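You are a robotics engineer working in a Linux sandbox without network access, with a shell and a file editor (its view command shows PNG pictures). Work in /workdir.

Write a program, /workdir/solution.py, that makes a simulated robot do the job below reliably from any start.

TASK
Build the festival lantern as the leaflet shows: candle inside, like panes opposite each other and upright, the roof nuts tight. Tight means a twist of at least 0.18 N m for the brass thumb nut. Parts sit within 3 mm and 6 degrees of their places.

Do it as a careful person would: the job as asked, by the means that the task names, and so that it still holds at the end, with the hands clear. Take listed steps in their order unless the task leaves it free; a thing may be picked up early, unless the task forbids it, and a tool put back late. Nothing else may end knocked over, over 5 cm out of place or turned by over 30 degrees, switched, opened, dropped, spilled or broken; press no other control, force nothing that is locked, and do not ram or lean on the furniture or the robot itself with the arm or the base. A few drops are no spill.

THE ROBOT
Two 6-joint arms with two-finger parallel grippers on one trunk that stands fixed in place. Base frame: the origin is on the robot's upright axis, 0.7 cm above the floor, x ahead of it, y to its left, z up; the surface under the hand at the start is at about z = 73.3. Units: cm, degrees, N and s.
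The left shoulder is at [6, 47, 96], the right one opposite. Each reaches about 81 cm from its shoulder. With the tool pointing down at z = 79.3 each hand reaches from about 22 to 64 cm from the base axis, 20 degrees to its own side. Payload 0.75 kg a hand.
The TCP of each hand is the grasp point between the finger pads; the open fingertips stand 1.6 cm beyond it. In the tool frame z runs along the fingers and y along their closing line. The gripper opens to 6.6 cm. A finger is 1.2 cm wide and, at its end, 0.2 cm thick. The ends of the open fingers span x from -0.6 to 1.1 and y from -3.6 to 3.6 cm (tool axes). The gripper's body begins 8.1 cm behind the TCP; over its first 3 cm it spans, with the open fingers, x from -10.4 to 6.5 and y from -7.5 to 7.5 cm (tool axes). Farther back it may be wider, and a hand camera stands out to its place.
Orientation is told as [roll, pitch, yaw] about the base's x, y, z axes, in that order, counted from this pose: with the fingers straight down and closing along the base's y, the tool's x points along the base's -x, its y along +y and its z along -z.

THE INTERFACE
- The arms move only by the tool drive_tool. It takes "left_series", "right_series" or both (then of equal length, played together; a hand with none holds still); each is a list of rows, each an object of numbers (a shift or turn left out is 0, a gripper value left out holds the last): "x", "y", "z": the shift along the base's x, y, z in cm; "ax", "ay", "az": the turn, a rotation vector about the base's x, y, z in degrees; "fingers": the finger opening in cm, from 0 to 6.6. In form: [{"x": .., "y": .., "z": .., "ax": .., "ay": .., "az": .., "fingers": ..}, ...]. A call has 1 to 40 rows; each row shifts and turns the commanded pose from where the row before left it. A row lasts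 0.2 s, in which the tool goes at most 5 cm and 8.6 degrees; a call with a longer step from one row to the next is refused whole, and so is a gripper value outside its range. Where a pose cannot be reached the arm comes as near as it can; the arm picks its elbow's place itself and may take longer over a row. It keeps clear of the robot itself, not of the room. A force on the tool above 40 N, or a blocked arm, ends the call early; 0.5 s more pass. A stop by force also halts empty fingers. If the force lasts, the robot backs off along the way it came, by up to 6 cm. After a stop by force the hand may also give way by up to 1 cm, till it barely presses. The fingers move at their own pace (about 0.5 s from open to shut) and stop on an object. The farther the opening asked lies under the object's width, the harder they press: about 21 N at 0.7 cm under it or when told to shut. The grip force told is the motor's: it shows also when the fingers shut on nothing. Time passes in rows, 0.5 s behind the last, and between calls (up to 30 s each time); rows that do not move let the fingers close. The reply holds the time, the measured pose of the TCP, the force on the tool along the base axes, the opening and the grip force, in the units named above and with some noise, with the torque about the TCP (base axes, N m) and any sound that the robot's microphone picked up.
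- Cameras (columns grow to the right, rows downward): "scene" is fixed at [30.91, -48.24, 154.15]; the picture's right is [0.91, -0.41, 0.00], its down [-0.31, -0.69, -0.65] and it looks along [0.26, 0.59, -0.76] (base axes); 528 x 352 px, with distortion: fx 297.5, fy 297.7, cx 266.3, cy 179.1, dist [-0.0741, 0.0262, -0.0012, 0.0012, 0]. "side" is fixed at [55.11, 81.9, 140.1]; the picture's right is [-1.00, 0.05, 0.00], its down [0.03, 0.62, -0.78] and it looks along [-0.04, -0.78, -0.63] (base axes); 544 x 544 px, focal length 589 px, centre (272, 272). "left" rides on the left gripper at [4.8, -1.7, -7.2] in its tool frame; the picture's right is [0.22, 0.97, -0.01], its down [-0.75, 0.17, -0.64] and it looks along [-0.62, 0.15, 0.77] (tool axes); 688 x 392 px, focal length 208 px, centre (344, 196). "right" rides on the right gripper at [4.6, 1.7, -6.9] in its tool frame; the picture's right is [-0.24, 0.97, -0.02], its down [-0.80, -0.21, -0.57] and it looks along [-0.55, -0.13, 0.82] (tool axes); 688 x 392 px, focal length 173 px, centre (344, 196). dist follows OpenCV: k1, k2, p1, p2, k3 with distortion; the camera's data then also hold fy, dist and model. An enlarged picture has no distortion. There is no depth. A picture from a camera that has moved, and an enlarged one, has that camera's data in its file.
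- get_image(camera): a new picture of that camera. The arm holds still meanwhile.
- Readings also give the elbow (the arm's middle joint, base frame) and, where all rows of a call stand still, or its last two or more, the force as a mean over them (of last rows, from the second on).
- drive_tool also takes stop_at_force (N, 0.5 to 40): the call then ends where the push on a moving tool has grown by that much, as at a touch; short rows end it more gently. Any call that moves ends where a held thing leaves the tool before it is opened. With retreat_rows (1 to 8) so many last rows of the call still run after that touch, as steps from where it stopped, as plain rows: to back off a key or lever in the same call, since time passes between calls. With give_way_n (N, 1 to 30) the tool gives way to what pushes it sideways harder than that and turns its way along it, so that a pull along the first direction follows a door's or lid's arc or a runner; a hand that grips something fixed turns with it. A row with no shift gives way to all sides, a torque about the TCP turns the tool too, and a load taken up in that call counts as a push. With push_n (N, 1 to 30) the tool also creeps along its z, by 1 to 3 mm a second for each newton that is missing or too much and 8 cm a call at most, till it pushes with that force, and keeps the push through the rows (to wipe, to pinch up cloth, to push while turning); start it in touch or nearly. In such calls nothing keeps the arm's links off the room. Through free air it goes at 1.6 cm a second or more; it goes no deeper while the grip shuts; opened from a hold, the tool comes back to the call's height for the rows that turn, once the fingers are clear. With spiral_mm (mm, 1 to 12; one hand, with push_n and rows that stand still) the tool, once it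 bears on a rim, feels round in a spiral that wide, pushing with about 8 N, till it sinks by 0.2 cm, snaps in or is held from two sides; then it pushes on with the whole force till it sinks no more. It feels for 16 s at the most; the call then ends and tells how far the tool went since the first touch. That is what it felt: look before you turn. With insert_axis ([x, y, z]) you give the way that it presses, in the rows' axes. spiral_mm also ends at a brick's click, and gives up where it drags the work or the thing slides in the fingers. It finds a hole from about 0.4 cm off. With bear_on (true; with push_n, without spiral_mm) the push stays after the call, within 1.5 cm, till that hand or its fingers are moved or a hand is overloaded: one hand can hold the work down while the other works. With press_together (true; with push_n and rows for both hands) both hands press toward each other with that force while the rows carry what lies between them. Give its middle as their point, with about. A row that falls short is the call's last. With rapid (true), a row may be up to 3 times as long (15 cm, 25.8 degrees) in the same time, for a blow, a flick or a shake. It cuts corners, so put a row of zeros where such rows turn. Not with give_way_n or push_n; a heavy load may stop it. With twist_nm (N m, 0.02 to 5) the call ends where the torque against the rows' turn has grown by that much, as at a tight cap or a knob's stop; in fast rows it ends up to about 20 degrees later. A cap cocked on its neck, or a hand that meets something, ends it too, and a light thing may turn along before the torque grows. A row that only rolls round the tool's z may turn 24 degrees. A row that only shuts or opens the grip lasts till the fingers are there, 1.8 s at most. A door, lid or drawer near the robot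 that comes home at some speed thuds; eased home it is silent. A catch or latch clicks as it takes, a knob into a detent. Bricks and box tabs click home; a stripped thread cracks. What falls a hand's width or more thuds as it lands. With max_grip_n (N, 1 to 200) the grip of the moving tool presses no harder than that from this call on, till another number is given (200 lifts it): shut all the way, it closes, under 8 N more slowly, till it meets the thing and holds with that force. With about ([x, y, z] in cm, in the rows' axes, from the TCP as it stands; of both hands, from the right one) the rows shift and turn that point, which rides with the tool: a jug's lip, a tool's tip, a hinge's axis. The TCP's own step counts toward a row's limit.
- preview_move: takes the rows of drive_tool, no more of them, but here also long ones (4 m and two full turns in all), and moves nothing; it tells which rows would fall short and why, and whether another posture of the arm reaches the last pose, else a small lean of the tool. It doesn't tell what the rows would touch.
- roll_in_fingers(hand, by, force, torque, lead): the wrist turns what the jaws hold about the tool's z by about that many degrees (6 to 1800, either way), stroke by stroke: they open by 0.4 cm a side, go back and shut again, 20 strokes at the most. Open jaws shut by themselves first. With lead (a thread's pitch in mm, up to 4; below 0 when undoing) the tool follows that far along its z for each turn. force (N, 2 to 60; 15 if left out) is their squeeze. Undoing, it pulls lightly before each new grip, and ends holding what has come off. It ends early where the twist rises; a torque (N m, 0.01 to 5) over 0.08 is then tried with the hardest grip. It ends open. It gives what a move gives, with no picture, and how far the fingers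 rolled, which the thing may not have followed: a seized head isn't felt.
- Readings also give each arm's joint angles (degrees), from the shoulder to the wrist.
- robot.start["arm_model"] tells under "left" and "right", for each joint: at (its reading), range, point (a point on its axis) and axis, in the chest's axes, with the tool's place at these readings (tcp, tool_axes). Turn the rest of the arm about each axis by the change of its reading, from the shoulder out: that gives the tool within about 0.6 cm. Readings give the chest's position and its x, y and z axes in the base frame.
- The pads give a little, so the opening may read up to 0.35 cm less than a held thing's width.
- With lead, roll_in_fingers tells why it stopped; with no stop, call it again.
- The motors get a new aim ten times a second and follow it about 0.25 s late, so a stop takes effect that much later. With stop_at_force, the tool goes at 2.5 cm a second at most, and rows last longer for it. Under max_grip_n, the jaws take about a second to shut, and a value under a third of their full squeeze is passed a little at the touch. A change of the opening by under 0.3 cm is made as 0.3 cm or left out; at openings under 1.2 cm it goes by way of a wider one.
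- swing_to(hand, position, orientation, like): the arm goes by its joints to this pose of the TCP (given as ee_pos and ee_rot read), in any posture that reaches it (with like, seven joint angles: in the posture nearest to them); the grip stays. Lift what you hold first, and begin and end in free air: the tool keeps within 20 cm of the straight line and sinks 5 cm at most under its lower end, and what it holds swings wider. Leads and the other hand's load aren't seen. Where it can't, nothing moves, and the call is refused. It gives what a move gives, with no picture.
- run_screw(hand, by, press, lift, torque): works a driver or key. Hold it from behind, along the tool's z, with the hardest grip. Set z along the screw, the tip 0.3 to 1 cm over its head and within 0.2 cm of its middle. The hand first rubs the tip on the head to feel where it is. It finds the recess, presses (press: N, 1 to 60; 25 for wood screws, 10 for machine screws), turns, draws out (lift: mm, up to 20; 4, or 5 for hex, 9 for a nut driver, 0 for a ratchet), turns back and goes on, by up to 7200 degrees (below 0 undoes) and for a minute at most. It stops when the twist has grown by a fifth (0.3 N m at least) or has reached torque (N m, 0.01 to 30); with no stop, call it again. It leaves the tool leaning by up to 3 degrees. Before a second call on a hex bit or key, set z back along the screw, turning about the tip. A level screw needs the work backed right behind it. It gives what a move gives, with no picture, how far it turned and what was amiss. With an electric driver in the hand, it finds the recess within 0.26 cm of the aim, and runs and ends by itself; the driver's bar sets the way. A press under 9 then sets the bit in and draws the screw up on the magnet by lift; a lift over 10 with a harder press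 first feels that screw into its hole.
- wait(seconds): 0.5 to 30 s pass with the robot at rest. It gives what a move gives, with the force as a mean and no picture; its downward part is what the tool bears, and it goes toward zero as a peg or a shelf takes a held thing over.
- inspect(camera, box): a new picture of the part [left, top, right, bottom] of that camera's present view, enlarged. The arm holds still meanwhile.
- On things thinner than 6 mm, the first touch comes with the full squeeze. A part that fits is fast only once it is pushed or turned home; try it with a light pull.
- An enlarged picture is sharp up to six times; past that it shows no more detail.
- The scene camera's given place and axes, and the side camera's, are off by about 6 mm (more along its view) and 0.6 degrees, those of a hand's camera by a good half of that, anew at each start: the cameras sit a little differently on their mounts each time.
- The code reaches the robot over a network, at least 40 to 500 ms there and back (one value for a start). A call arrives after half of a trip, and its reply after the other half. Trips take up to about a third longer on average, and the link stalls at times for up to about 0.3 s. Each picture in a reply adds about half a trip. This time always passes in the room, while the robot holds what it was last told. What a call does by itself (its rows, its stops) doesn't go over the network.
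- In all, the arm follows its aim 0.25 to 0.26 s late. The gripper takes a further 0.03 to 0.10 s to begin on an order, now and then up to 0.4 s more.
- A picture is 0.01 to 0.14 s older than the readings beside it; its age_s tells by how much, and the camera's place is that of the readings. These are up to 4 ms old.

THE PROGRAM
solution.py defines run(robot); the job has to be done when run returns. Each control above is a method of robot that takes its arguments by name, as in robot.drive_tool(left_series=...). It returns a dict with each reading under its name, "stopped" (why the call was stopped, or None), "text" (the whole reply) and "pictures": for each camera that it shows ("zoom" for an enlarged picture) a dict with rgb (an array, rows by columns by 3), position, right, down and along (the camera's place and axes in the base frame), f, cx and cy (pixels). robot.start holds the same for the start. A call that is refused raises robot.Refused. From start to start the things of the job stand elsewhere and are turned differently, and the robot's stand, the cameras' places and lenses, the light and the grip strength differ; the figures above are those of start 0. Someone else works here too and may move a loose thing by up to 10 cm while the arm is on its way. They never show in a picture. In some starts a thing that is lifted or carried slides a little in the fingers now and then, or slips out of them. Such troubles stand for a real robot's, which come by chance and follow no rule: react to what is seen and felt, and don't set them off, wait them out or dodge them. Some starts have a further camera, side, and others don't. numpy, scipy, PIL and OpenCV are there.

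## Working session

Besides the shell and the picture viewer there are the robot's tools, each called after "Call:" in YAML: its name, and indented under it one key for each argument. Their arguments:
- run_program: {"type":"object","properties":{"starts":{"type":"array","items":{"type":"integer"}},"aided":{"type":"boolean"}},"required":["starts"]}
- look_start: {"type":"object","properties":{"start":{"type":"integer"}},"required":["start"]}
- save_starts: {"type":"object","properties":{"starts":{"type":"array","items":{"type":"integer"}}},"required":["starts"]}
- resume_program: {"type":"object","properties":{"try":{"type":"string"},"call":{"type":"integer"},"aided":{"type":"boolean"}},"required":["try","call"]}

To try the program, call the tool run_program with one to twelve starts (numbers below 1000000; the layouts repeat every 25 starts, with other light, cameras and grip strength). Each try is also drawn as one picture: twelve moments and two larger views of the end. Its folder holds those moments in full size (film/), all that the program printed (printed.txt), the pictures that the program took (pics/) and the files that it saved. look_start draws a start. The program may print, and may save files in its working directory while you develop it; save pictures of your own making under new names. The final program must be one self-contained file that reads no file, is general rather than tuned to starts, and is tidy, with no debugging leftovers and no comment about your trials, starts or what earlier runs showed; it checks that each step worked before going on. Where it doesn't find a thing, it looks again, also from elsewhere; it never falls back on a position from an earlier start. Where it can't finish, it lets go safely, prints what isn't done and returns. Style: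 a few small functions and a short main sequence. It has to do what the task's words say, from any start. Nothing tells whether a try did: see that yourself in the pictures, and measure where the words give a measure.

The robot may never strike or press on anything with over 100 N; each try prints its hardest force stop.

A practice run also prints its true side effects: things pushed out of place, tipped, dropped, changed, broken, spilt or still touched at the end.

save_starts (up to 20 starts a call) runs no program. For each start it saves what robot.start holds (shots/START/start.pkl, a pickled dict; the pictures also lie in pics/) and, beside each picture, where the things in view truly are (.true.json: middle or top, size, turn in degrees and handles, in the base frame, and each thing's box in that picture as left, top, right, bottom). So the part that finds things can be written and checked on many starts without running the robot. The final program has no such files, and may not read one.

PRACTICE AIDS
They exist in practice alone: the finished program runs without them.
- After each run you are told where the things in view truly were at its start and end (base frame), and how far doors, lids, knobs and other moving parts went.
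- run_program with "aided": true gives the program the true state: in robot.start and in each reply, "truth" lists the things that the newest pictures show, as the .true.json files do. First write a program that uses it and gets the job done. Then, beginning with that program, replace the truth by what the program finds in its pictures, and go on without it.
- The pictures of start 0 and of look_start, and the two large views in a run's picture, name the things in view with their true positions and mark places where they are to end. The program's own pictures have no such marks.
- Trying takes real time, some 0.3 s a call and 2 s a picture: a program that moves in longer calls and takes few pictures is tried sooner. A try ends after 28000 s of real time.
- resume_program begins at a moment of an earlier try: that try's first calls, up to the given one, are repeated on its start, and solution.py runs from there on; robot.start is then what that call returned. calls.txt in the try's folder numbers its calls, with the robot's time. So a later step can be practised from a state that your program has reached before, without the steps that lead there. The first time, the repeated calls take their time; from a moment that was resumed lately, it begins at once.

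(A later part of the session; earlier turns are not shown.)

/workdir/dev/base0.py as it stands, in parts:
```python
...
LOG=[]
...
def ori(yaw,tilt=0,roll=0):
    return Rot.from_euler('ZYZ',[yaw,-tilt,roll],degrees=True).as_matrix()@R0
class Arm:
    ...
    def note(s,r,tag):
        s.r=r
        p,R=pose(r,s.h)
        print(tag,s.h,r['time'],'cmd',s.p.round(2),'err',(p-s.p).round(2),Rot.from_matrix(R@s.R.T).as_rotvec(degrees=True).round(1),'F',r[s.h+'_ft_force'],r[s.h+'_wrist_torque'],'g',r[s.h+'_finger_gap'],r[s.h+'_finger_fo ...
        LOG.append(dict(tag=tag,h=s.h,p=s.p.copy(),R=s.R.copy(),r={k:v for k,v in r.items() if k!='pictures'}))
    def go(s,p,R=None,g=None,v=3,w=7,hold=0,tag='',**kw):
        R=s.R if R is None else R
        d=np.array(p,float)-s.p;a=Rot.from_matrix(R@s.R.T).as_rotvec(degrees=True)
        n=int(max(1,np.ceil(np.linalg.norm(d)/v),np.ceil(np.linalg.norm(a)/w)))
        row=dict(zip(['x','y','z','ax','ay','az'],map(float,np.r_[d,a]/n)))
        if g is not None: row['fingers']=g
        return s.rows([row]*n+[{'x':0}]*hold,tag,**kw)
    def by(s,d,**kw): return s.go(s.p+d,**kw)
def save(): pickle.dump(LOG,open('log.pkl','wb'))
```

Call:
run_program:
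  starts: [0]

```text
start 0: the program ran to its end; ended at 102 s after 94 calls; force stops 0; side effects: none; picture: runs/005_start0/film.png
truly, at the start (base frame, cm): lantern base middle [59.2, 9.7, 80.8], turned -99.0 degrees; grooved post middle [47.3, 45.4, 80.0], turned 91.0 degrees; grooved post middle [54.0, 45.9, 80.0], turned -35.0 degrees; grooved post middle [59.1, 42.8, 80.0], turned -69.0 degrees; grooved post middle [64.3, 43.8, 80.0], turned -117.0 degrees; red lantern pane middle [49.1, 30.9, 79.9], turned -83.0 degrees; yellow lantern pane middle [60.9, 32.2, 79.9], turned -83.0 degrees; red lantern pane middle [55.0, 31.6, 79.9], turned -83.0 degrees; yellow lantern pane middle [66.8, 32.9, 79.9], turned -83.0 degrees; battery candle middle [56.8, -27.2, 76.9], turned 111.0 degrees; lantern roof middle [62.1, -13.7, 76.3], turned -94.0 degrees; brass thumb nut middle [46.4, -4.9, 74.2], turned 81.0 degrees; brass thumb nut middle [47.5, -10.3, 74.2], turned 72.0 degrees; brass thumb nut middle [41.1, -15.6, 74.2], turned 49.0 degrees; brass thumb nut middle [47.2, -27.4, 74.2], turned 61.0 degrees; pine parts board middle [57.7, 36.4, 74.8], turned -83.0 degrees
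truly, at the end (base frame, cm): lantern base middle [59.2, 9.7, 80.8], turned -99.0 degrees; grooved post middle [47.3, 45.4, 80.0], turned 91.0 degrees; grooved post middle [54.0, 45.9, 80.0], turned -35.0 degrees; grooved post middle [59.1, 42.8, 80.0], turned -69.0 degrees; grooved post middle [64.3, 43.8, 80.0], turned -117.0 degrees; red lantern pane middle [49.1, 30.9, 79.9], turned -83.0 degrees; yellow lantern pane middle [60.9, 32.2, 79.9], turned -83.0 degrees; red lantern pane middle [55.0, 31.6, 79.9], turned -83.0 degrees; yellow lantern pane middle [66.8, 32.9, 79.9], turned -83.0 degrees; battery candle middle [56.8, -27.2, 76.9], turned 111.0 degrees; lantern roof middle [62.1, -13.7, 76.3], turned -94.0 degrees; brass thumb nut middle [46.4, -4.9, 74.2], turned 81.0 degrees; brass thumb nut middle [47.5, -10.3, 74.2], turned 72.0 degrees; brass thumb nut middle [41.1, -15.6, 74.2], turned 49.0 degrees; brass thumb nut middle [47.2, -27.4, 74.2], turned 61.0 degrees; pine parts board middle [57.7, 36.4, 74.8], turned -83.0 degrees
2, 0.0] g 6.6 0.0 q [42.4, 24.0, 0.0, 73.5, 1.5, 84.4, 2.2]  []
r1-1 left 90.2 cmd [40. 15. 98.] err [ 0.15 -0.04 -0.86] [0.4 1.5 0.1] F [5.4, -4.5, 0.4] [0.02, 0.1, -0.02] g 6.6 0.1 q [42.8, 23.8, 0.0, 73.8, 0.8, 83.8, 2.8]  []
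r2+1 left 91.1 cmd [40. 15. 98.] err [ 0.15 -0.   -0.89] [ 0.3  1.3 -0.1] F [4.5, -4.6, 0.2] [0.0, 0.07, 0.01] g 6.6 0.1 q [42.9, 23.6, 0.0, 74.2, 0.6, 83.4, 3.6]  []
r2+1 left 92.1 cmd [40. 15. 98.] err [ 0.14  0.01 -0.87] [0.3 1.3 0. ] F [5.6, -4.8, 0.8] [-0.03, 0.03, 0.02] g 6.6 0.1 q [42.9, 23.5, 0.0, 74.2, 0.6, 83.4, 4.7]  []
r2+1 left 93.1 cmd [40. 15. 98.] err [ 0.15  0.01 -0.86] [0.3 1.2 0. ] F [4.3, -5.1, 0.5] [0.01, 0.08, -0.01] g 6.6 0.0 q [42.9, 23.5, 0.0, 74.2, 0.6, 83.4, 5.8]  []
r2+1 left 94.0 cmd [40. 15. 98.] err [ 0.08  0.06 -0.94] [0.4 1.2 0.1] F [5.8, -4.0, 0.1] [0.02, 0.07, 0.0] g 6.6 0.1 q [42.9, 23.5, 0.0, 74.4, 0.6, 83.3, 6.9]  []
r2+1 left 95.0 cmd [40. 15. 98.] err [ 0.08  0.07 -0.89] [ 0.4  1.2 -0.1] F [5.0, -4.2, -0.4] [-0.01, 0.06, -0.01] g 6.6 0.1 q [42.9, 23.4, 0.0, 74.4, 0.5, 83.3, 7.7]  []
r2+1 left 96.0 cmd [40. 15. 98.] err [ 0.06  0.1  -0.96] [ 0.4  1.2 -0.3] F [5.2, -5.2, 1.1] [0.0, 0.11, 0.01] g 6.6 0.1 q [42.9, 23.4, 0.0, 74.6, 0.5, 83.2, 8.5]  []
r2-1 left 97.0 cmd [40. 15. 98.] err [ 0.04  0.05 -0.98] [0.4 1.2 0.6] F [1.8, -2.4, -0.9] [-0.06, -0.01, 0.01] g 6.6 0.1 q [43.0, 23.4, 0.0, 74.6, 0.5, 83.2, 8.5]  []
r2-1 left 98.0 cmd [40. 15. 98.] err [ 0.05  0.05 -0.97] [0.5 1.1 0.4] F [4.6, -4.7, 0.5] [0.05, 0.05, 0.01] g 6.6 0.1 q [43.0, 23.4, 0.0, 74.6, 0.4, 83.2, 7.3]  []
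r2-1 left 98.9 cmd [40. 15. 98.] err [-0.    0.03 -0.96] [ 0.4  1.2 -0.1] F [3.3, -2.9, 0.5] [0.11, 0.05, 0.0] g 6.6 0.1 q [43.0, 23.3, 0.0, 74.6, 0.6, 83.2, 5.8]  []
r2-1 left 99.9 cmd [40. 15. 98.] err [ 0.01  0.04 -0.96] [0.4 1.1 0.1] F [3.0, -4.2, -0.8] [-0.01, 0.03, 0.01] g 6.6 0.0 q [43.0, 23.3, 0.0, 74.6, 0.5, 83.2, 5.0]  []
r2-1 left 100.8 cmd [40. 15. 98.] err [ 0.02  0.05 -0.96] [0.4 1.1 0.2] F [0.7, -1.8, -1.8] [-0.06, -0.04, 0.05] g 6.6 0.2 q [43.0, 23.3, 0.0, 74.6, 0.5, 83.2, 4.1]  []
r2-1 left 101.8 cmd [40. 15. 98.] err [ 0.03  0.06 -0.96] [0.4 1.1 0.4] F [1.4, -1.7, -0.1] [-0.13, -0.04, -0.01] g 6.6 0.2 q [43.0, 23.3, 0.0, 74.6, 0.5, 83.2, 3.3]  []
t 55.69653058052063
left hand would fall short: row 1 (row 1: the arm is stretched; short by 17.5 cm and 0.0 degrees; no clear posture reaches the last pose from here)
{'stopped': None, 'text': 'every row is in reach', 'every row is in reach': '', 'pictures': {}}
```

```bash
cd /workdir; ls runs runs/005*; cat runs/005*/printed.txt
```

```text
runs:
003_start4
004_start0
005_start0

runs/005_start0:
calls.txt
film
film.png
log.pkl
pics
printed.txt
solution.py
 left 0.9 cmd [ 38.9   24.12 102.1 ] err [0.01 0.02 0.  ] [ 0.1 -0.  -0.1] F [-0.8, 1.2, -0.1] [-0.06, -0.06, 0.01] g 6.6 0.0 q [34.8, 8.9, 0.0, 86.1, -0.2, 85.9, 34.7]  []
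time: 0.9
left_ee_pos: [38.91, 24.14, 102.1]
left_ee_rot: [0.7, 0.7, -0.2]
left_ft_force: [-0.8, 1.2, -0.1]
left_mean force: [-0.52, 0.53, -0.85]
left_wrist_torque: [-0.06, -0.06, 0.01]
left_finger_gap: 6.6
left_finger_force: 0.0
left_joint angles: [34.8, 8.9, 0.0, 86.1, -0.2, 85.9, 34.7]
left_elbow: [14.59, 41.01, 124.71]
right_ee_pos: [34.32, -7.94, 103.2]
right_ee_rot: [-0.8, 0.6, 0.3]
right_ft_force: [-1.3, 0.0, -0.3]
right_mean force: [-0.39, -0.27, -0.72]
right_wrist_torque: [0.1, -0.01, 0.0]
right_finger_gap: 6.6
right_finger_force: 0.0
right_joint angles: [54.1, 26.6, 0.0, 57.7, 0.0, 96.8, 53.7]
right_elbow: [17.0, -31.82, 120.2]
left joints allow a turn about the tool's z of: [210.0, -140.0]
chest position: [0.01, 0.0, 96.02]
chest axes: [[1.0, 0.0, 0.0], [0.0, 1.0, 0.0], [0.0, 0.0, 1.0]]
['stopped', 'text', 'time', 'left_ee_pos', 'left_ee_rot', 'left_ft_force', 'left_mean force', 'left_wrist_torque', 'left_finger_gap', 'left_finger_force', 'left_joint angles', 'left_elbow', 'right_ee_pos', 'right_ee_rot', 'right_ft_force', 'right_mean force', 'right_wrist_torque', 'right_finger_gap', 'right_finger_force', 'right_joint angles', 'right_elbow', "left joints allow a turn about the tool's z of", 'chest position', 'chest axes', 'pictures']
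 left 1.8 cmd [ 38.9   24.12 102.1 ] err [0.01 0.02 0.  ] [ 0.1 -0.  -0.1] F [-0.4, 1.2, -1.7] [-0.1, -0.05, -0.03] g 6.6 0.0 q [34.8, 8.9, 0.0, 86.1, -0.2, 85.9, 34.7]  []
go left 3.8 cmd [40. 15. 98.] err [-0.29  0.38  0.05] [0.  0.5 0.2] F [-2.9, 3.5, -1.0] [0.09, 0.04, -0.01] g 6.6 0.2 q [43.0, 21.7, 0.0, 75.4, 0.3, 83.4, 3.1]  []
zero left 4.8 cmd [40. 15. 98.] err [-0.25  0.34  0.05] [0.  0.5 0.2] F [-3.7, 3.6, -1.6] [0.08, 0.08, 0.01] g 6.6 0.1 q [43.0, 21.7, 0.0, 75.3, 0.3, 83.4, 3.1]  []
zero left 5.7 cmd [40. 15. 98.] err [-0.25  0.34  0.05] [0.  0.5 0.2] F [-3.2, 3.0, -0.7] [0.05, 0.08, 0.02] g 6.6 0.0 q [43.0, 21.7, 0.0, 75.3, 0.3, 83.4, 3.1]  []
zero left 6.7 cmd [40. 15. 98.] err [-0.25  0.34  0.05] [0.  0.5 0.2] F [-3.7, 2.5, -1.1] [0.11, 0.05, 0.0] g 6.6 0.2 q [43.0, 21.7, 0.0, 75.3, 0.3, 83.4, 3.1]  []
wait left 9.4 cmd [40. 15. 98.] err [-0.25  0.34  0.05] [0.  0.5 0.2] F [-3.1, 4.0, -0.4] [0.09, 0.07, -0.01] g 6.6 0.0 q [43.0, 21.7, 0.0, 75.3, 0.3, 83.4, 3.1]  []
time: 9.4
left_ee_pos: [39.75, 15.34, 98.05]
left_ee_rot: [-0.3, 0.4, -39.8]
left_ft_force: [-3.1, 4.0, -0.4]
left_mean force: [-3.73, 3.49, -0.72]
left_wrist_torque: [0.09, 0.07, -0.01]
left_finger_gap: 6.6
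left_finger_force: 0.0
left_joint angles: [43.0, 21.7, 0.0, 75.3, 0.3, 83.4, 3.1]
left_elbow: [18.19, 35.59, 121.71]
right_ee_pos: [34.32, -7.94, 103.2]
right_ee_rot: [-0.8, 0.6, 0.3]
right_ft_force: [-0.9, -1.1, -0.5]
right_mean force: [-0.46, -0.69, -0.5]
right_wrist_torque: [0.13, 0.02, 0.0]
right_finger_gap: 6.6
right_finger_force: 0.0
right_joint angles: [54.1, 26.6, 0.0, 57.7, 0.0, 96.8, 53.7]
right_elbow: [17.0, -31.82, 120.2]
chest position: [0.01, 0.0, 96.02]
chest axes: [[1.0, 0.0, 0.0], [0.0, 1.0, 0.0], [0.0, 0.0, 1.0]]
wait left 20.2 cmd [40. 15. 98.] err [-0.25  0.34  0.05] [0.  0.5 0.2] F [-3.6, 2.9, -0.8] [0.1, 0.07, 0.04] g 6.6 0.0 q [43.0, 21.7, 0.0, 75.3, 0.3, 83.4, 3.1]  []
t 9.999321699142456
s0+1 left 21.2 cmd [40.2 15.  98. ] err [-0.25  0.17  0.04] [-0.2  0.3  0. ] F [-4.3, 4.1, -2.0] [-0.05, -0.06, 0.01] g 6.6 0.1 q [43.0, 22.1, 0.0, 74.7, 0.3, 83.4, 2.9]  []
s0+1 left 22.2 cmd [40.4 15.  98. ] err [-0.35  0.12  0.04] [-0.1  0.3  0. ] F [-4.9, 3.5, -1.0] [-0.05, -0.1, 0.02] g 6.6 0.0 q [43.0, 22.3, 0.0, 74.3, 0.3, 83.5, 2.8]  []
s0+1 left 23.2 cmd [40.6 15.  98. ] err [-0.21  0.1  -0.03] [-0.1  0.3 -0.1] F [-3.7, 3.8, -1.0] [-0.03, -0.12, 0.0] g 6.6 0.1 q [42.7, 22.9, 0.0, 73.6, 0.3, 83.7, 2.6]  []
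s0+1 left 24.1 cmd [40.8 15.  98. ] err [-0.26  0.06 -0.06] [-0.1  0.3 -0.1] F [-4.4, 3.0, -1.7] [-0.07, -0.1, 0.03] g 6.6 0.1 q [42.6, 23.2, 0.0, 73.1, 0.3, 83.9, 2.5]  []
s0+1 left 25.1 cmd [41. 15. 98.] err [-0.35 -0.    0.02] [-0.1  0.3 -0.1] F [-4.6, 3.2, -1.3] [-0.02, -0.14, -0.01] g 6.6 0.0 q [42.6, 23.5, 0.0, 72.6, 0.3, 84.2, 2.4]  []
s0+1 left 26.1 cmd [41.2 15.  98. ] err [-0.3   0.04 -0.01] [-0.2  0.3 -0.1] F [-4.9, 3.5, -0.9] [-0.03, -0.08, 0.03] g 6.6 0.1 q [42.4, 23.8, 0.0, 72.2, 0.3, 84.3, 2.2]  []
s0+1 left 27.0 cmd [41.4 15.  98. ] err [-0.29  0.07 -0.03] [-0.2  0.3  0. ] F [-3.2, 4.0, -1.9] [-0.06, -0.1, 0.0] g 6.6 0.1 q [42.1, 24.0, 0.0, 71.7, 0.3, 84.4, 2.0]  []
s0+1 left 28.0 cmd [41.6 15.  98. ] err [-0.32  0.01 -0.05] [-0.2  0.3 -0.1] F [-3.9, 4.8, -2.4] [-0.07, -0.1, 0.0] g 6.6 0.1 q [42.1, 24.4, 0.0, 71.2, 0.3, 84.6, 1.9]  []
s0-1 left 28.9 cmd [41.4 15.  98. ] err [-0.06  0.06  0.02] [-0.1  0.3  0. ] F [-2.0, 1.3, -1.0] [0.03, -0.05, -0.01] g 6.6 0.1 q [42.0, 24.5, 0.0, 71.0, 0.3, 84.7, 1.9]  []
s0-1 left 29.9 cmd [41.2 15.  98. ] err [ 0.09  0.08 -0.13] [-0.   0.4  0. ] F [2.8, -1.8, 1.7] [0.11, 0.03, -0.01] g 6.6 0.0 q [42.0, 24.5, 0.0, 71.3, 0.3, 84.6, 1.9]  []
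s0-1 left 30.9 cmd [41. 15. 98.] err [ 0.19  0.04 -0.32] [0.  0.5 0. ] F [3.7, -2.3, 0.9] [0.14, 0.04, 0.03] g 6.6 0.1 q [42.1, 24.5, 0.0, 71.6, 0.3, 84.4, 2.0]  []
s0-1 left 31.8 cmd [40.8 15.  98. ] err [ 0.11  0.09 -0.68] [0.3 0.9 0. ] F [5.0, -3.3, 1.0] [0.09, 0.03, -0.02] g 6.6 0.1 q [42.3, 24.5, 0.0, 72.3, 0.3, 84.2, 2.2]  []
s0-1 left 32.8 cmd [40.6 15.  98. ] err [ 0.14  0.14 -0.91] [0.6 1.2 0. ] F [4.9, -4.8, 0.8] [0.13, 0.06, -0.04] g 6.6 0.1 q [42.4, 24.4, 0.0, 72.9, 0.3, 84.1, 2.3]  []
s0-1 left 33.8 cmd [40.4 15.  98. ] err [ 0.17  0.07 -0.88] [0.6 1.2 0. ] F [4.8, -4.0, 1.0] [0.1, 0.03, 0.01] g 6.6 0.1 q [42.6, 24.2, 0.0, 73.1, 0.3, 84.0, 2.5]  []
s0-1 left 34.7 cmd [40.2 15.  98. ] err [ 0.14  0.09 -0.86] [0.5 1.1 0. ] F [5.1, -5.4, 1.1] [0.09, 0.06, 0.05] g 6.6 0.0 q [42.8, 23.8, 0.0, 73.7, 0.3, 83.8, 2.7]  []
s0-1 left 35.7 cmd [40. 15. 98.] err [ 0.13  0.17 -0.95] [0.6 1.2 0. ] F [4.6, -5.0, 0.1] [0.12, 0.04, -0.01] g 6.6 0.0 q [42.9, 23.5, 0.0, 74.4, 0.3, 83.4, 2.8]  []
s1+1 left 36.6 cmd [40.  15.2 98. ] err [ 0.06  0.04 -0.81] [0.5 1.1 0. ] F [4.8, -4.3, 0.7] [0.06, 0.02, 0.01] g 6.6 0.0 q [42.9, 23.2, 0.0, 74.7, 0.3, 83.4, 2.8]  []
s1+1 left 37.6 cmd [40.  15.4 98. ] err [-0.   -0.09 -0.85] [ 0.5  1.1 -0.1] F [5.4, -5.3, 0.0] [0.1, 0.06, 0.02] g 6.6 0.1 q [42.9, 23.0, 0.0, 75.1, 0.3, 83.2, 2.7]  []
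s1+1 left 38.6 cmd [40.  15.6 98. ] err [-0.09 -0.15 -0.87] [ 0.5  1.1 -0.1] F [5.2, -4.3, 1.2] [0.11, 0.05, -0.01] g 6.6 0.1 q [42.8, 22.7, 0.0, 75.6, 0.3, 83.0, 2.6]  []
s1+1 left 39.5 cmd [40.  15.8 98. ] err [-0.02 -0.09 -0.8 ] [ 0.5  1.1 -0.1] F [4.5, -5.2, 0.3] [0.12, 0.07, -0.02] g 6.6 0.0 q [42.5, 22.3, 0.0, 76.0, 0.3, 82.9, 2.4]  []
s1+1 left 40.5 cmd [40. 16. 98.] err [ 0.02 -0.19 -0.85] [ 0.5  1.1 -0.1] F [5.4, -4.6, 0.1] [0.09, 0.04, 0.01] g 6.6 0.0 q [42.4, 22.3, 0.0, 76.1, 0.3, 82.8, 2.2]  []
s1+1 left 41.5 cmd [40.  16.2 98. ] err [ 0.01 -0.09 -0.79] [0.5 1.1 0. ] F [4.7, -3.7, 0.9] [0.11, 0.02, 0.0] g 6.6 0.0 q [42.1, 21.8, 0.0, 76.7, 0.3, 82.7, 2.0]  []
s1+1 left 42.5 cmd [40.  16.4 98. ] err [-0.   -0.12 -0.8 ] [0.5 1.1 0. ] F [4.6, -4.6, 0.8] [0.12, 0.07, -0.02] g 6.6 0.0 q [42.0, 21.6, 0.0, 77.0, 0.3, 82.6, 1.8]  []
s1+1 left 43.4 cmd [40.  16.6 98. ] err [-0.03 -0.16 -0.82] [0.5 1.1 0. ] F [4.1, -5.2, 0.8] [0.09, 0.05, -0.01] g 6.6 0.0 q [41.8, 21.4, 0.0, 77.5, 0.3, 82.4, 1.7]  []
s1-1 left 44.4 cmd [40.  16.4 98. ] err [-0.02  0.13 -0.81] [0.5 1.1 0. ] F [1.8, -0.7, -0.8] [0.03, 0.0, -0.03] g 6.6 0.1 q [41.8, 21.2, 0.0, 77.7, 0.3, 82.3, 1.6]  []
s1-1 left 45.4 cmd [40.  16.2 98. ] err [-0.02  0.33 -0.81] [0.5 1.1 0.1] F [1.3, -1.0, -1.1] [0.02, -0.04, -0.05] g 6.6 0.0 q [41.8, 21.2, 0.0, 77.7, 0.3, 82.3, 1.7]  []
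s1-1 left 46.3 cmd [40. 16. 98.] err [-0.02  0.27 -0.55] [0.3 0.8 0. ] F [-1.6, 2.6, -2.6] [-0.07, -0.12, -0.05] g 6.6 0.1 q [42.0, 21.2, 0.0, 77.2, 0.3, 82.4, 1.9]  []
s1-1 left 47.3 cmd [40.  15.8 98. ] err [-0.01  0.33 -0.41] [0.2 0.7 0. ] F [-2.4, 3.0, -1.8] [-0.04, -0.09, -0.02] g 6.6 0.0 q [42.1, 21.2, 0.0, 76.9, 0.3, 82.5, 2.0]  []
s1-1 left 48.2 cmd [40.  15.6 98. ] err [-0.09  0.3  -0.2 ] [0.  0.5 0. ] F [-3.1, 2.5, -1.6] [-0.05, -0.09, 0.01] g 6.6 0.1 q [42.4, 21.2, 0.0, 76.5, 0.3, 82.7, 2.3]  []
s1-1 left 49.2 cmd [40.  15.4 98. ] err [-0.06  0.28 -0.04] [-0.1  0.3  0. ] F [-3.8, 2.7, -1.4] [0.0, -0.07, -0.02] g 6.6 0.1 q [42.6, 21.4, 0.0, 75.9, 0.3, 82.9, 2.5]  []
s1-1 left 50.1 cmd [40.  15.2 98. ] err [-0.1   0.26 -0.06] [-0.2  0.3  0. ] F [-3.7, 3.8, -0.8] [-0.05, -0.09, -0.02] g 6.6 0.1 q [42.8, 21.7, 0.0, 75.5, 0.3, 82.9, 2.7]  []
s1-1 left 51.1 cmd [40. 15. 98.] err [-0.07  0.28 -0.04] [-0.2  0.3  0. ] F [-3.8, 4.0, -2.0] [-0.04, -0.11, 0.01] g 6.6 0.0 q [42.9, 21.9, 0.0, 75.2, 0.3, 83.1, 2.9]  []
s2+1 left 52.1 cmd [40.  15.  98.2] err [-0.04  0.24 -0.04] [-0.2  0.3  0. ] F [-4.1, 4.2, -2.3] [-0.06, -0.13, -0.04] g 6.6 0.0 q [42.9, 22.0, 0.0, 74.7, 0.3, 83.5, 2.9]  []
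s2+1 left 53.1 cmd [40.  15.  98.4] err [-0.08  0.28 -0.16] [-0.   0.4  0.1] F [-4.0, 2.8, -1.9] [-0.07, -0.1, 0.0] g 6.6 0.1 q [43.0, 22.0, 0.0, 74.5, 0.3, 83.9, 2.9]  []
s2+1 left 54.0 cmd [40.  15.  98.6] err [-0.1   0.23 -0.19] [-0.   0.4  0.1] F [-4.8, 3.3, -1.9] [-0.06, -0.09, 0.01] g 6.6 0.1 q [43.0, 22.0, 0.0, 74.2, 0.3, 84.2, 3.0]  []
s2+1 left 55.0 cmd [40.  15.  98.8] err [-0.02  0.18 -0.13] [-0.1  0.3  0.1] F [-4.3, 4.5, -1.0] [-0.02, -0.12, 0.0] g 6.6 0.1 q [43.0, 22.0, 0.0, 73.7, 0.3, 84.5, 3.0]  []
s2+1 left 56.0 cmd [40. 15. 99.] err [-0.09  0.22 -0.2 ] [0.  0.5 0.1] F [-3.8, 3.6, -1.9] [-0.02, -0.1, 0.04] g 6.6 0.1 q [43.0, 22.0, 0.0, 73.5, 0.3, 85.0, 3.0]  []
s2+1 left 56.9 cmd [40.  15.  99.2] err [-0.08  0.22 -0.19] [0.  0.5 0.1] F [-3.0, 1.8, -0.9] [-0.04, -0.1, 0.0] g 6.6 0.1 q [43.0, 22.0, 0.0, 73.0, 0.3, 85.4, 3.0]  []
s2+1 left 57.9 cmd [40.  15.  99.4] err [-0.09  0.22 -0.22] [0.  0.5 0.1] F [-2.8, 3.4, -2.2] [-0.05, -0.13, 0.0] g 6.6 0.1 q [43.0, 22.0, 0.0, 72.7, 0.3, 85.8, 3.0]  []
s2+1 left 58.9 cmd [40.  15.  99.6] err [-0.11  0.21 -0.3 ] [0.1 0.6 0.1] F [-2.9, 2.6, -2.9] [-0.05, -0.12, -0.02] g 6.6 0.0 q [43.0, 21.9, 0.0, 72.5, 0.3, 86.1, 3.0]  []
s2-1 left 59.8 cmd [40.  15.  99.4] err [-0.09  0.19 -0.09] [0.  0.5 0.1] F [-0.5, -0.4, 0.2] [0.06, 0.05, -0.01] g 6.6 0.0 q [43.0, 22.0, 0.0, 72.5, 0.3, 86.0, 3.0]  []
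s2-1 left 60.8 cmd [40.  15.  99.2] err [0.01 0.14 0.08] [-0.1  0.3  0.1] F [0.2, -0.6, 0.3] [0.12, 0.08, 0.01] g 6.6 0.1 q [43.0, 22.0, 0.0, 72.5, 0.3, 85.7, 3.0]  []
s2-1 left 61.8 cmd [40. 15. 99.] err [0.05 0.1  0.17] [-0.2  0.2  0.1] F [1.3, -1.8, 1.2] [0.11, 0.02, 0.02] g 6.6 0.0 q [43.0, 22.0, 0.0, 72.7, 0.3, 85.3, 3.0]  []
s2-1 left 62.7 cmd [40.  15.  98.8] err [0.1  0.05 0.3 ] [-0.4  0.   0.1] F [1.0, -0.3, 1.4] [0.12, 0.05, -0.01] g 6.6 0.2 q [43.0, 22.0, 0.0, 72.9, 0.3, 85.0, 3.0]  []
s2-1 left 63.7 cmd [40.  15.  98.6] err [0.06 0.08 0.24] [-0.4  0.   0.1] F [1.2, -0.7, 1.8] [0.09, 0.02, 0.01] g 6.6 0.0 q [43.0, 22.0, 0.0, 73.3, 0.3, 84.6, 3.0]  []
s2-1 left 64.7 cmd [40.  15.  98.4] err [0.11 0.04 0.38] [-0.5 -0.1  0.1] F [0.9, -0.9, 1.1] [0.08, 0.04, 0.01] g 6.6 0.0 q [43.0, 22.0, 0.0, 73.5, 0.3, 84.2, 3.0]  []
s2-1 left 65.6 cmd [40.  15.  98.2] err [0.09 0.08 0.38] [-0.4 -0.   0.1] F [0.9, -0.8, 2.2] [0.1, 0.05, -0.01] g 6.6 0.0 q [43.0, 22.0, 0.0, 73.9, 0.3, 83.9, 3.0]  []
s2-1 left 66.6 cmd [40. 15. 98.] err [0.07 0.07 0.41] [-0.5 -0.1  0.1] F [0.7, -0.3, 1.7] [0.09, 0.05, 0.04] g 6.6 0.0 q [43.0, 22.0, 0.0, 74.2, 0.3, 83.5, 3.0]  []
r0+1 left 67.5 cmd [40. 15. 98.] err [-0.04  0.2   0.08] [-0.6  0.5  0.2] F [-2.3, 2.7, -0.9] [-0.1, -0.02, -0.02] g 6.6 0.1 q [43.1, 22.4, 0.0, 74.2, 0.0, 84.1, 3.3]  []
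r0+1 left 68.5 cmd [40. 15. 98.] err [-0.03  0.3  -0.03] [-0.7  0.6  0.3] F [-4.8, 4.5, -2.0] [-0.14, -0.02, 0.02] g 6.6 0.0 q [43.3, 22.8, 0.0, 73.8, -0.5, 84.8, 3.5]  []
r0+1 left 69.5 cmd [40. 15. 98.] err [-0.16  0.21 -0.05] [-0.6  0.7  0.1] F [-4.6, 4.3, -1.4] [-0.09, -0.05, 0.01] g 6.6 0.1 q [43.8, 23.4, 0.0, 72.8, -1.3, 86.0, 3.9]  []
r0+1 left 70.4 cmd [40. 15. 98.] err [-0.09  0.24 -0.05] [-0.2  0.6  0.1] F [-4.2, 3.5, -2.1] [-0.09, -0.05, 0.01] g 6.6 0.0 q [44.1, 24.1, 0.0, 71.7, -2.3, 87.3, 4.3]  []
r0+1 left 71.4 cmd [40. 15. 98.] err [-0.07  0.16 -0.05] [-0.5  0.4  0. ] F [-3.3, 4.1, -1.0] [-0.08, -0.04, -0.03] g 6.6 0.0 q [44.4, 24.5, 0.0, 71.3, -2.9, 87.7, 4.7]  []
r0+1 left 72.4 cmd [40. 15. 98.] err [-0.17  0.13 -0.08] [-0.7  0.6  0.1] F [-4.3, 5.0, -1.0] [-0.15, -0.04, -0.02] g 6.6 0.1 q [44.7, 25.0, 0.0, 70.5, -3.3, 88.7, 5.0]  []
r0-1 left 73.3 cmd [40. 15. 98.] err [-0.06 -0.09 -0.11] [-0.3  0.3  0.1] F [1.6, -1.7, 0.9] [0.09, 0.04, 0.01] g 6.6 0.0 q [44.7, 25.0, 0.0, 70.5, -3.1, 88.1, 5.0]  []
r0-1 left 74.5 cmd [40. 15. 98.] err [-0.04 -0.18 -0.2 ] [ 0.1  0.6 -0.1] F [1.6, -2.8, 0.8] [0.1, 0.03, 0.0] g 6.6 0.0 q [44.5, 25.0, 0.0, 70.7, -2.5, 87.7, 4.5]  []
r0-1 left 75.4 cmd [40. 15. 98.] err [-0.02 -0.18 -0.61] [ 0.3  1.  -0.2] F [3.8, -4.3, 0.1] [0.1, 0.03, -0.01] g 6.6 0.2 q [44.1, 25.0, 0.0, 71.5, -1.7, 86.7, 4.0]  []
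r0-1 left 76.4 cmd [40. 15. 98.] err [ 0.02 -0.12 -1.  ] [ 0.7  1.4 -0.2] F [5.8, -5.3, 1.0] [0.08, 0.09, -0.04] g 6.6 0.1 q [43.8, 24.9, 0.0, 72.4, -1.1, 85.6, 3.6]  []
r0-1 left 77.4 cmd [40. 15. 98.] err [ 0.01 -0.17 -0.97] [ 0.9  1.  -0.2] F [4.8, -4.3, 2.0] [0.08, 0.02, -0.02] g 6.6 0.1 q [43.7, 24.3, 0.0, 73.2, -0.7, 84.6, 3.4]  []
r0-1 left 78.4 cmd [40. 15. 98.] err [ 0.02 -0.07 -0.95] [0.5 1.1 0. ] F [5.5, -4.2, 0.2] [0.11, 0.07, 0.0] g 6.6 0.2 q [43.2, 23.5, 0.0, 74.4, 0.4, 83.3, 3.1]  []
r1+1 left 79.3 cmd [40. 15. 98.] err [-0.25  0.08 -0.95] [ 0.8  1.  -0.1] F [-0.7, 1.0, -1.8] [-0.03, -0.09, 0.02] g 6.6 0.1 q [43.1, 23.5, 0.0, 74.4, 0.8, 84.1, 2.8]  []
r1+1 left 80.3 cmd [40. 15. 98.] err [-0.23  0.14 -0.56] [ 0.1  0.8 -0.2] F [-1.7, 2.2, -2.7] [-0.06, -0.12, 0.0] g 6.6 0.1 q [42.5, 23.5, 0.0, 73.7, 1.8, 85.0, 2.1]  []
r1+1 left 81.2 cmd [40. 15. 98.] err [-0.28  0.03 -0.08] [-0.2  0.3 -0.2] F [-4.2, 2.9, -1.3] [-0.04, -0.08, 0.04] g 6.6 0.1 q [42.4, 23.5, 0.0, 72.8, 2.4, 86.0, 1.9]  []
r1+1 left 82.2 cmd [40. 15. 98.] err [-0.24  0.1   0.06] [-0.4  0.4  0.2] F [-3.7, 3.6, -1.6] [-0.03, -0.14, 0.0] g 6.6 0.1 q [42.0, 24.0, 0.0, 71.8, 3.2, 87.2, 1.9]  []
r1+1 left 83.2 cmd [40. 15. 98.] err [-0.21  0.14  0.03] [0.  0.2 0.2] F [-3.7, 4.2, -0.9] [-0.02, -0.09, 0.0] g 6.6 0.1 q [41.8, 24.6, 0.0, 70.9, 3.5, 88.4, 1.8]  []
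r1+1 left 84.2 cmd [40. 15. 98.] err [-0.21  0.1   0.02] [-0.   0.3  0.3] F [-3.8, 4.5, -1.4] [-0.02, -0.15, -0.01] g 6.6 0.1 q [41.6, 25.3, 0.0, 70.0, 4.2, 89.5, 1.5]  []
r1-1 left 85.1 cmd [40. 15. 98.] err [-0.12  0.01  0.  ] [-0.2  0.9  0.3] F [-0.4, 0.2, 0.0] [0.07, 0.1, 0.02] g 6.6 0.0 q [41.6, 25.3, 0.0, 69.9, 4.1, 89.1, 1.5]  []
r1-1 left 86.1 cmd [40. 15. 98.] err [ 0.15  0.02 -0.3 ] [-0.   1.   0.3] F [3.3, -3.1, 1.5] [0.02, 0.08, -0.02] g 6.6 0.0 q [41.7, 25.3, 0.0, 70.4, 3.4, 88.0, 1.7]  []
r1-1 left 87.2 cmd [40. 15. 98.] err [ 0.12  0.02 -0.88] [ 0.3  1.4 -0. ] F [5.0, -4.7, 1.3] [0.05, 0.1, -0.01] g 6.6 0.1 q [42.0, 25.2, 0.0, 71.6, 2.7, 86.6, 1.7]  []
r1-1 left 88.1 cmd [40. 15. 98.] err [ 0.05  0.03 -0.88] [0.4 1.3 0. ] F [5.0, -5.1, -0.8] [0.03, 0.1, -0.03] g 6.6 0.0 q [42.4, 24.6, 0.0, 72.6, 1.9, 85.6, 2.2]  []
r1-1 left 89.1 cmd [40. 15. 98.] err [ 0.15  0.1  -0.84] [0.1 1.3 0. ] F [4.9, -5.9, -0.8] [0.03, 0.12, 0.0] g 6.6 0.0 q [42.4, 24.0, 0.0, 73.5, 1.5, 84.4, 2.2]  []
r1-1 left 90.2 cmd [40. 15. 98.] err [ 0.15 -0.04 -0.86] [0.4 1.5 0.1] F [5.4, -4.5, 0.4] [0.02, 0.1, -0.02] g 6.6 0.1 q [42.8, 23.8, 0.0, 73.8, 0.8, 83.8, 2.8]  []
r2+1 left 91.1 cmd [40. 15. 98.] err [ 0.15 -0.   -0.89] [ 0.3  1.3 -0.1] F [4.5, -4.6, 0.2] [0.0, 0.07, 0.01] g 6.6 0.1 q [42.9, 23.6, 0.0, 74.2, 0.6, 83.4, 3.6]  []
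r2+1 left 92.1 cmd [40. 15. 98.] err [ 0.14  0.01 -0.87] [0.3 1.3 0. ] F [5.6, -4.8, 0.8] [-0.03, 0.03, 0.02] g 6.6 0.1 q [42.9, 23.5, 0.0, 74.2, 0.6, 83.4, 4.7]  []
r2+1 left 93.1 cmd [40. 15. 98.] err [ 0.15  0.01 -0.86] [0.3 1.2 0. ] F [4.3, -5.1, 0.5] [0.01, 0.08, -0.01] g 6.6 0.0 q [42.9, 23.5, 0.0, 74.2, 0.6, 83.4, 5.8]  []
r2+1 left 94.0 cmd [40. 15. 98.] err [ 0.08  0.06 -0.94] [0.4 1.2 0.1] F [5.8, -4.0, 0.1] [0.02, 0.07, 0.0] g 6.6 0.1 q [42.9, 23.5, 0.0, 74.4, 0.6, 83.3, 6.9]  []
r2+1 left 95.0 cmd [40. 15. 98.] err [ 0.08  0.07 -0.89] [ 0.4  1.2 -0.1] F [5.0, -4.2, -0.4] [-0.01, 0.06, -0.01] g 6.6 0.1 q [42.9, 23.4, 0.0, 74.4, 0.5, 83.3, 7.7]  []
r2+1 left 96.0 cmd [40. 15. 98.] err [ 0.06  0.1  -0.96] [ 0.4  1.2 -0.3] F [5.2, -5.2, 1.1] [0.0, 0.11, 0.01] g 6.6 0.1 q [42.9, 23.4, 0.0, 74.6, 0.5, 83.2, 8.5]  []
r2-1 left 97.0 cmd [40. 15. 98.] err [ 0.04  0.05 -0.98] [0.4 1.2 0.6] F [1.8, -2.4, -0.9] [-0.06, -0.01, 0.01] g 6.6 0.1 q [43.0, 23.4, 0.0, 74.6, 0.5, 83.2, 8.5]  []
r2-1 left 98.0 cmd [40. 15. 98.] err [ 0.05  0.05 -0.97] [0.5 1.1 0.4] F [4.6, -4.7, 0.5] [0.05, 0.05, 0.01] g 6.6 0.1 q [43.0, 23.4, 0.0, 74.6, 0.4, 83.2, 7.3]  []
r2-1 left 98.9 cmd [40. 15. 98.] err [-0.    0.03 -0.96] [ 0.4  1.2 -0.1] F [3.3, -2.9, 0.5] [0.11, 0.05, 0.0] g 6.6 0.1 q [43.0, 23.3, 0.0, 74.6, 0.6, 83.2, 5.8]  []
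r2-1 left 99.9 cmd [40. 15. 98.] err [ 0.01  0.04 -0.96] [0.4 1.1 0.1] F [3.0, -4.2, -0.8] [-0.01, 0.03, 0.01] g 6.6 0.0 q [43.0, 23.3, 0.0, 74.6, 0.5, 83.2, 5.0]  []
r2-1 left 100.8 cmd [40. 15. 98.] err [ 0.02  0.05 -0.96] [0.4 1.1 0.2] F [0.7, -1.8, -1.8] [-0.06, -0.04, 0.05] g 6.6 0.2 q [43.0, 23.3, 0.0, 74.6, 0.5, 83.2, 4.1]  []
r2-1 left 101.8 cmd [40. 15. 98.] err [ 0.03  0.06 -0.96] [0.4 1.1 0.4] F [1.4, -1.7, -0.1] [-0.13, -0.04, -0.01] g 6.6 0.2 q [43.0, 23.3, 0.0, 74.6, 0.5, 83.2, 3.3]  []
t 55.69653058052063
left hand would fall short: row 1 (row 1: the arm is stretched; short by 17.5 cm and 0.0 degrees; no clear posture reaches the last pose from here)
{'stopped': None, 'text': 'every row is in reach', 'every row is in reach': '', 'pictures': {}}
```

```bash
cd /workdir; cat > dev/kin.py <<'E'
import numpy as np
from scipy.spatial.transform import Rotation as Rot
R0=np.diag([-1.,1,-1])
def rot(v):
    import cv2
    return cv2.Rodrigues(np.radians(np.asarray(v,float)))[0]
def T_(R=np.eye(3),p=(0,0,0)):
    T=np.eye(4);T[:3,:3]=R;T[:3,3]=p;return T
def rv(R): return Rot.from_matrix(R[:3,:3]).as_rotvec(degrees=True)
def readT(r,h): return T_(Rot.from_euler('xyz',r[h+'_ee_rot'],degrees=True).as_matrix()@R0,r[h+'_ee_pos'])
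def camT(p): return T_(Rot.from_matrix(np.c_[p['right'],p['down'],p['along']]).as_matrix(),p['position'])
IDX=[0,1,3,4,5,6]
class Kin:
    def __init__(s,start,h):
        m=start['arm_model'][h];c=np.array(start['chest position'])
        s.h=h
        s.q0=np.array(m['at'])[IDX];s.pt=np.array(m['point'])[IDX]+c
        s.ax=np.array(m['axis'])[IDX];s.ax/=np.linalg.norm(s.ax,axis=1)[:,None]
        s.rng=np.array(m['range'])[IDX]
        s.T0=T_(Rot.from_matrix(np.array(m['tool_axes']).T).as_matrix(),np.array(m['tcp'])+c)
    def fk(s,q,jac=False):
        T=np.eye(4);A=[];P=[]
        for a,p,d in zip(s.ax,s.pt,q-s.q0):
            A.append(T[:3,:3]@a);P.append(T[:3,:3]@p+T[:3,3])
            R=rot(a*d);T=T@T_(R,p-R@p)
        T=T@s.T0
        if not jac: return T
        A=np.array(A);P=np.array(P)
        s.A,s.P=A,P
        return T,np.r_[np.radians(np.cross(A,T[:3,3]-P)).T,A.T]
    def ik(s,T,q):
        q=np.array(q,float)
        for i in range(50):
            F,J=s.fk(q,True);e=np.r_[T[:3,3]-F[:3,3],rv(T[:3,:3]@F[:3,:3].T)]
            if np.abs(e).max()<1e-4: break
            d=np.linalg.solve(J.T@J+1e-5*np.eye(6),J.T@e);q+=d*min(1,15/np.abs(d).max())
        return q
    def q(s,r):
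        q=np.array(r[s.h+'_joint angles'])[IDX];T=readT(r,s.h)
        F,J=s.fk(q,True);e=np.r_[T[:3,3]-F[:3,3],rv(T[:3,:3]@F[:3,:3].T)]
        w=np.r_[[10]*3,[1]*3]
        return q+np.linalg.lstsq(np.r_[J*w[:,None],np.eye(6)],np.r_[e*w,np.zeros(6)],rcond=None)[0]
E
cat > /tmp/a.py <<'E'
import sys;sys.path.insert(0,'/workdir/dev')
from kin import *
import pickle,cv2
np.set_printoptions(suppress=True,precision=3,linewidth=150)
st=pickle.load(open('shots/0/start.pkl','rb'));K=Kin(st,'left')
L=pickle.load(open('runs/005_start0/log.pkl','rb'))
E=[];Q=[];C=[]
for l in L:
    q=np.array(l['r']['left_joint angles'])[IDX];F=K.fk(q);T=readT(l['r'],'left')
    E.append(np.r_[T[:3,3]-F[:3,3],rv(T[:3,:3]@F[:3,:3].T)])
    q=K.q(l['r']);Q.append(q);C.append(K.ik(T_(l['R'],l['p']),q))
print(np.mean(E,0),np.std(E,0));Q=np.array(Q)[2:];C=np.array(C)[2:]
im=np.full((6*200,1400,3),255,np.uint8)
for j in range(6):
    y0=j*200+100
    for g in(-1,-.5,0,.5,1): cv2.line(im,(0,int(y0-g*60)),(1400,int(y0-g*60)),(200,200,200) if g else (0,0,0))
    for v,c in((C[:,j]-Q[:,j],(0,0,255)),(np.r_[0,np.diff(Q[:,j])],(255,0,0)),(np.r_[0,np.diff(C[:,j])],(0,160,0))):
        cv2.polylines(im,[np.c_[np.arange(len(v))*15+10,y0-v*60].astype(np.int32)],False,c,1,cv2.LINE_AA)
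    d=np.r_[0,np.diff(Q[:,j])];e=C[:,j]-Q[:,j]
    print(j,'up',e[d>.12].mean(),e[d>.12].std(),'dn',e[d<-.12].mean(),e[d<-.12].std())
cv2.imwrite('/tmp/s.png',im)
E
python3 /tmp/a.py; python3 -c "import matplotlib" ; which gcc g++ cc
```

```text
[-0.013 -0.011 -0.011 -0.018  0.009  0.011] [0.023 0.02  0.033 0.045 0.047 0.052]
0 up 0.36856530775324403 0.08073922361157133 dn 0.030288130932357937 0.05877936438094959
1 up 0.4197905400186663 0.08145537990747401 dn -1.2229441192871469 0.13764780328061904
2 up 0.27722874573975836 0.20905214478120254 dn -0.6623482097924112 0.16055395822667257
3 up -0.34906269638767723 0.15596581729535128 dn -0.7327914216802586 0.12493931757006475
4 up 0.1445795054229398 0.15108600865314892 dn -0.2728467692300962 0.15460952176957957
5 up 0.39841310212609565 0.10903807091595422 dn 0.1367275808755501 0.1490998918832441Traceback (most recent call last):
  File "<string>", line 1, in <module>
    import matplotlib
ModuleNotFoundError: No module named 'matplotlib'
which: no gcc in (/usr/local/sbin:/usr/local/bin:/usr/sbin:/usr/bin:/sbin:/bin)
which: no g++ in (/usr/local/sbin:/usr/local/bin:/usr/sbin:/usr/bin:/sbin:/bin)
which: no cc in (/usr/local/sbin:/usr/local/bin:/usr/sbin:/usr/bin:/sbin:/bin)
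```

View /tmp/s.png

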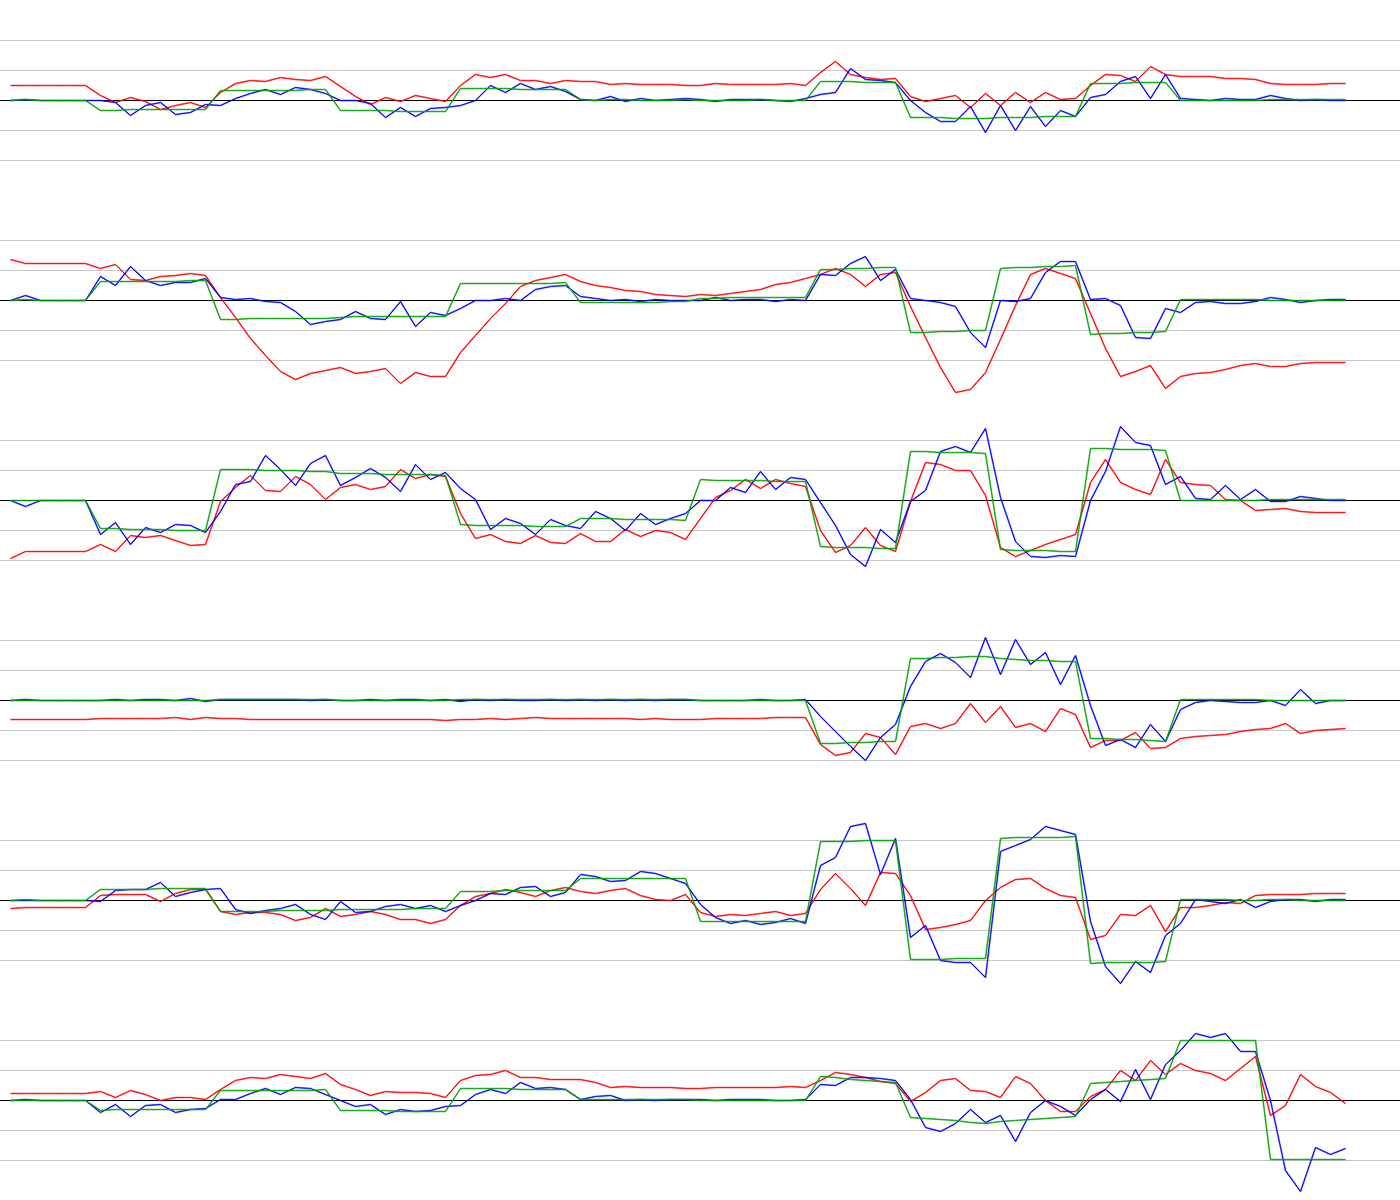

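```bash
cd /workdir; cat >> /tmp/a.py <<'E'
TA=[]
for l,q in zip(L[2:],Q):
    F,J=K.fk(q,True);w=np.r_[np.array(l['r']['left_ft_force'])*.01*180/np.pi,l['r']['left_wrist_torque']]
    TA.append(J.T@w)
TA=np.array(TA)
for j in range(6):
    e=C[:,j]-Q[:,j];c=np.polyfit(e,TA[:,j],1);print(j,c,'res',np.std(TA[:,j]-np.polyval(c,e)),np.corrcoef(e,TA[:,j])[0,1])
E
python3 /tmp/a.py | tail -6
sed -i "s/^        print(tag,s.h/        if VERB: print(tag,s.h/; s/^LOG=\[\]/LOG=[];VERB=0/" dev/base0.py
cat dev/base0.py > solution.py; cat >> solution.py <<'E'
def snap(robot,A):
    r=robot.get_image(camera=A.h);LOG[-1]['pic']=r['pictures'][A.h];return r
def run(robot):
    L=Arm(robot,'left');R=Arm(robot,'right');t=time.time()
    LOG.append(dict(start=robot.start))
    for A,p,e in((R,[35,-40,103],[0,0,0]),(L,[38,24,103],[0,0,-10])):
        r=robot.swing_to(hand=A.h,position=p,orientation=e);A.p=np.array(p,float);A.R=ori(e[2]);A.note(r,'swing')
    rng=np.random.default_rng(0)
    for A,sg in((L,1),(R,-1)):
        for i in range(30 if sg>0 else 20):
            az=-sg*rng.uniform(5,55);tilt=rng.uniform(-5,35);rad=rng.uniform(36,50)+tilt*.35
            p=np.array([6+rad*np.cos(np.radians(az)),47*sg+rad*np.sin(np.radians(az)),rng.uniform(95,104)])
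            look=np.degrees(np.arctan2(8-p[1],72-p[0]))
            A.go(p,ori(az+rng.uniform(-15,15),tilt,np.clip(look-az,-60,60)+rng.uniform(-25,25)),g=0.0,hold=2)
            r=snap(robot,A)
            if i%5==0:
                A.by([.4,.4,.4],hold=2);snap(robot,A)
        A.go([35,40*sg,103],ori(0))
    print(r['text'],time.time()-t)
    save()
E
```

```text
0 [-0.13   0.037] res 0.24502215379189896 -0.08810816445807743
1 [0.248 0.263] res 0.4153105741058547 0.40069511443223005
2 [-2.654 -0.566] res 0.6541507900262247 -0.8929609392396387
3 [-0.254 -0.117] res 0.11417351416465289 -0.35270270831520223
4 [2.467 0.078] res 0.7868047977010336 0.5858805082286564
5 [-0.02   0.005] res 0.02022764682746878 -0.1786591501689844
```

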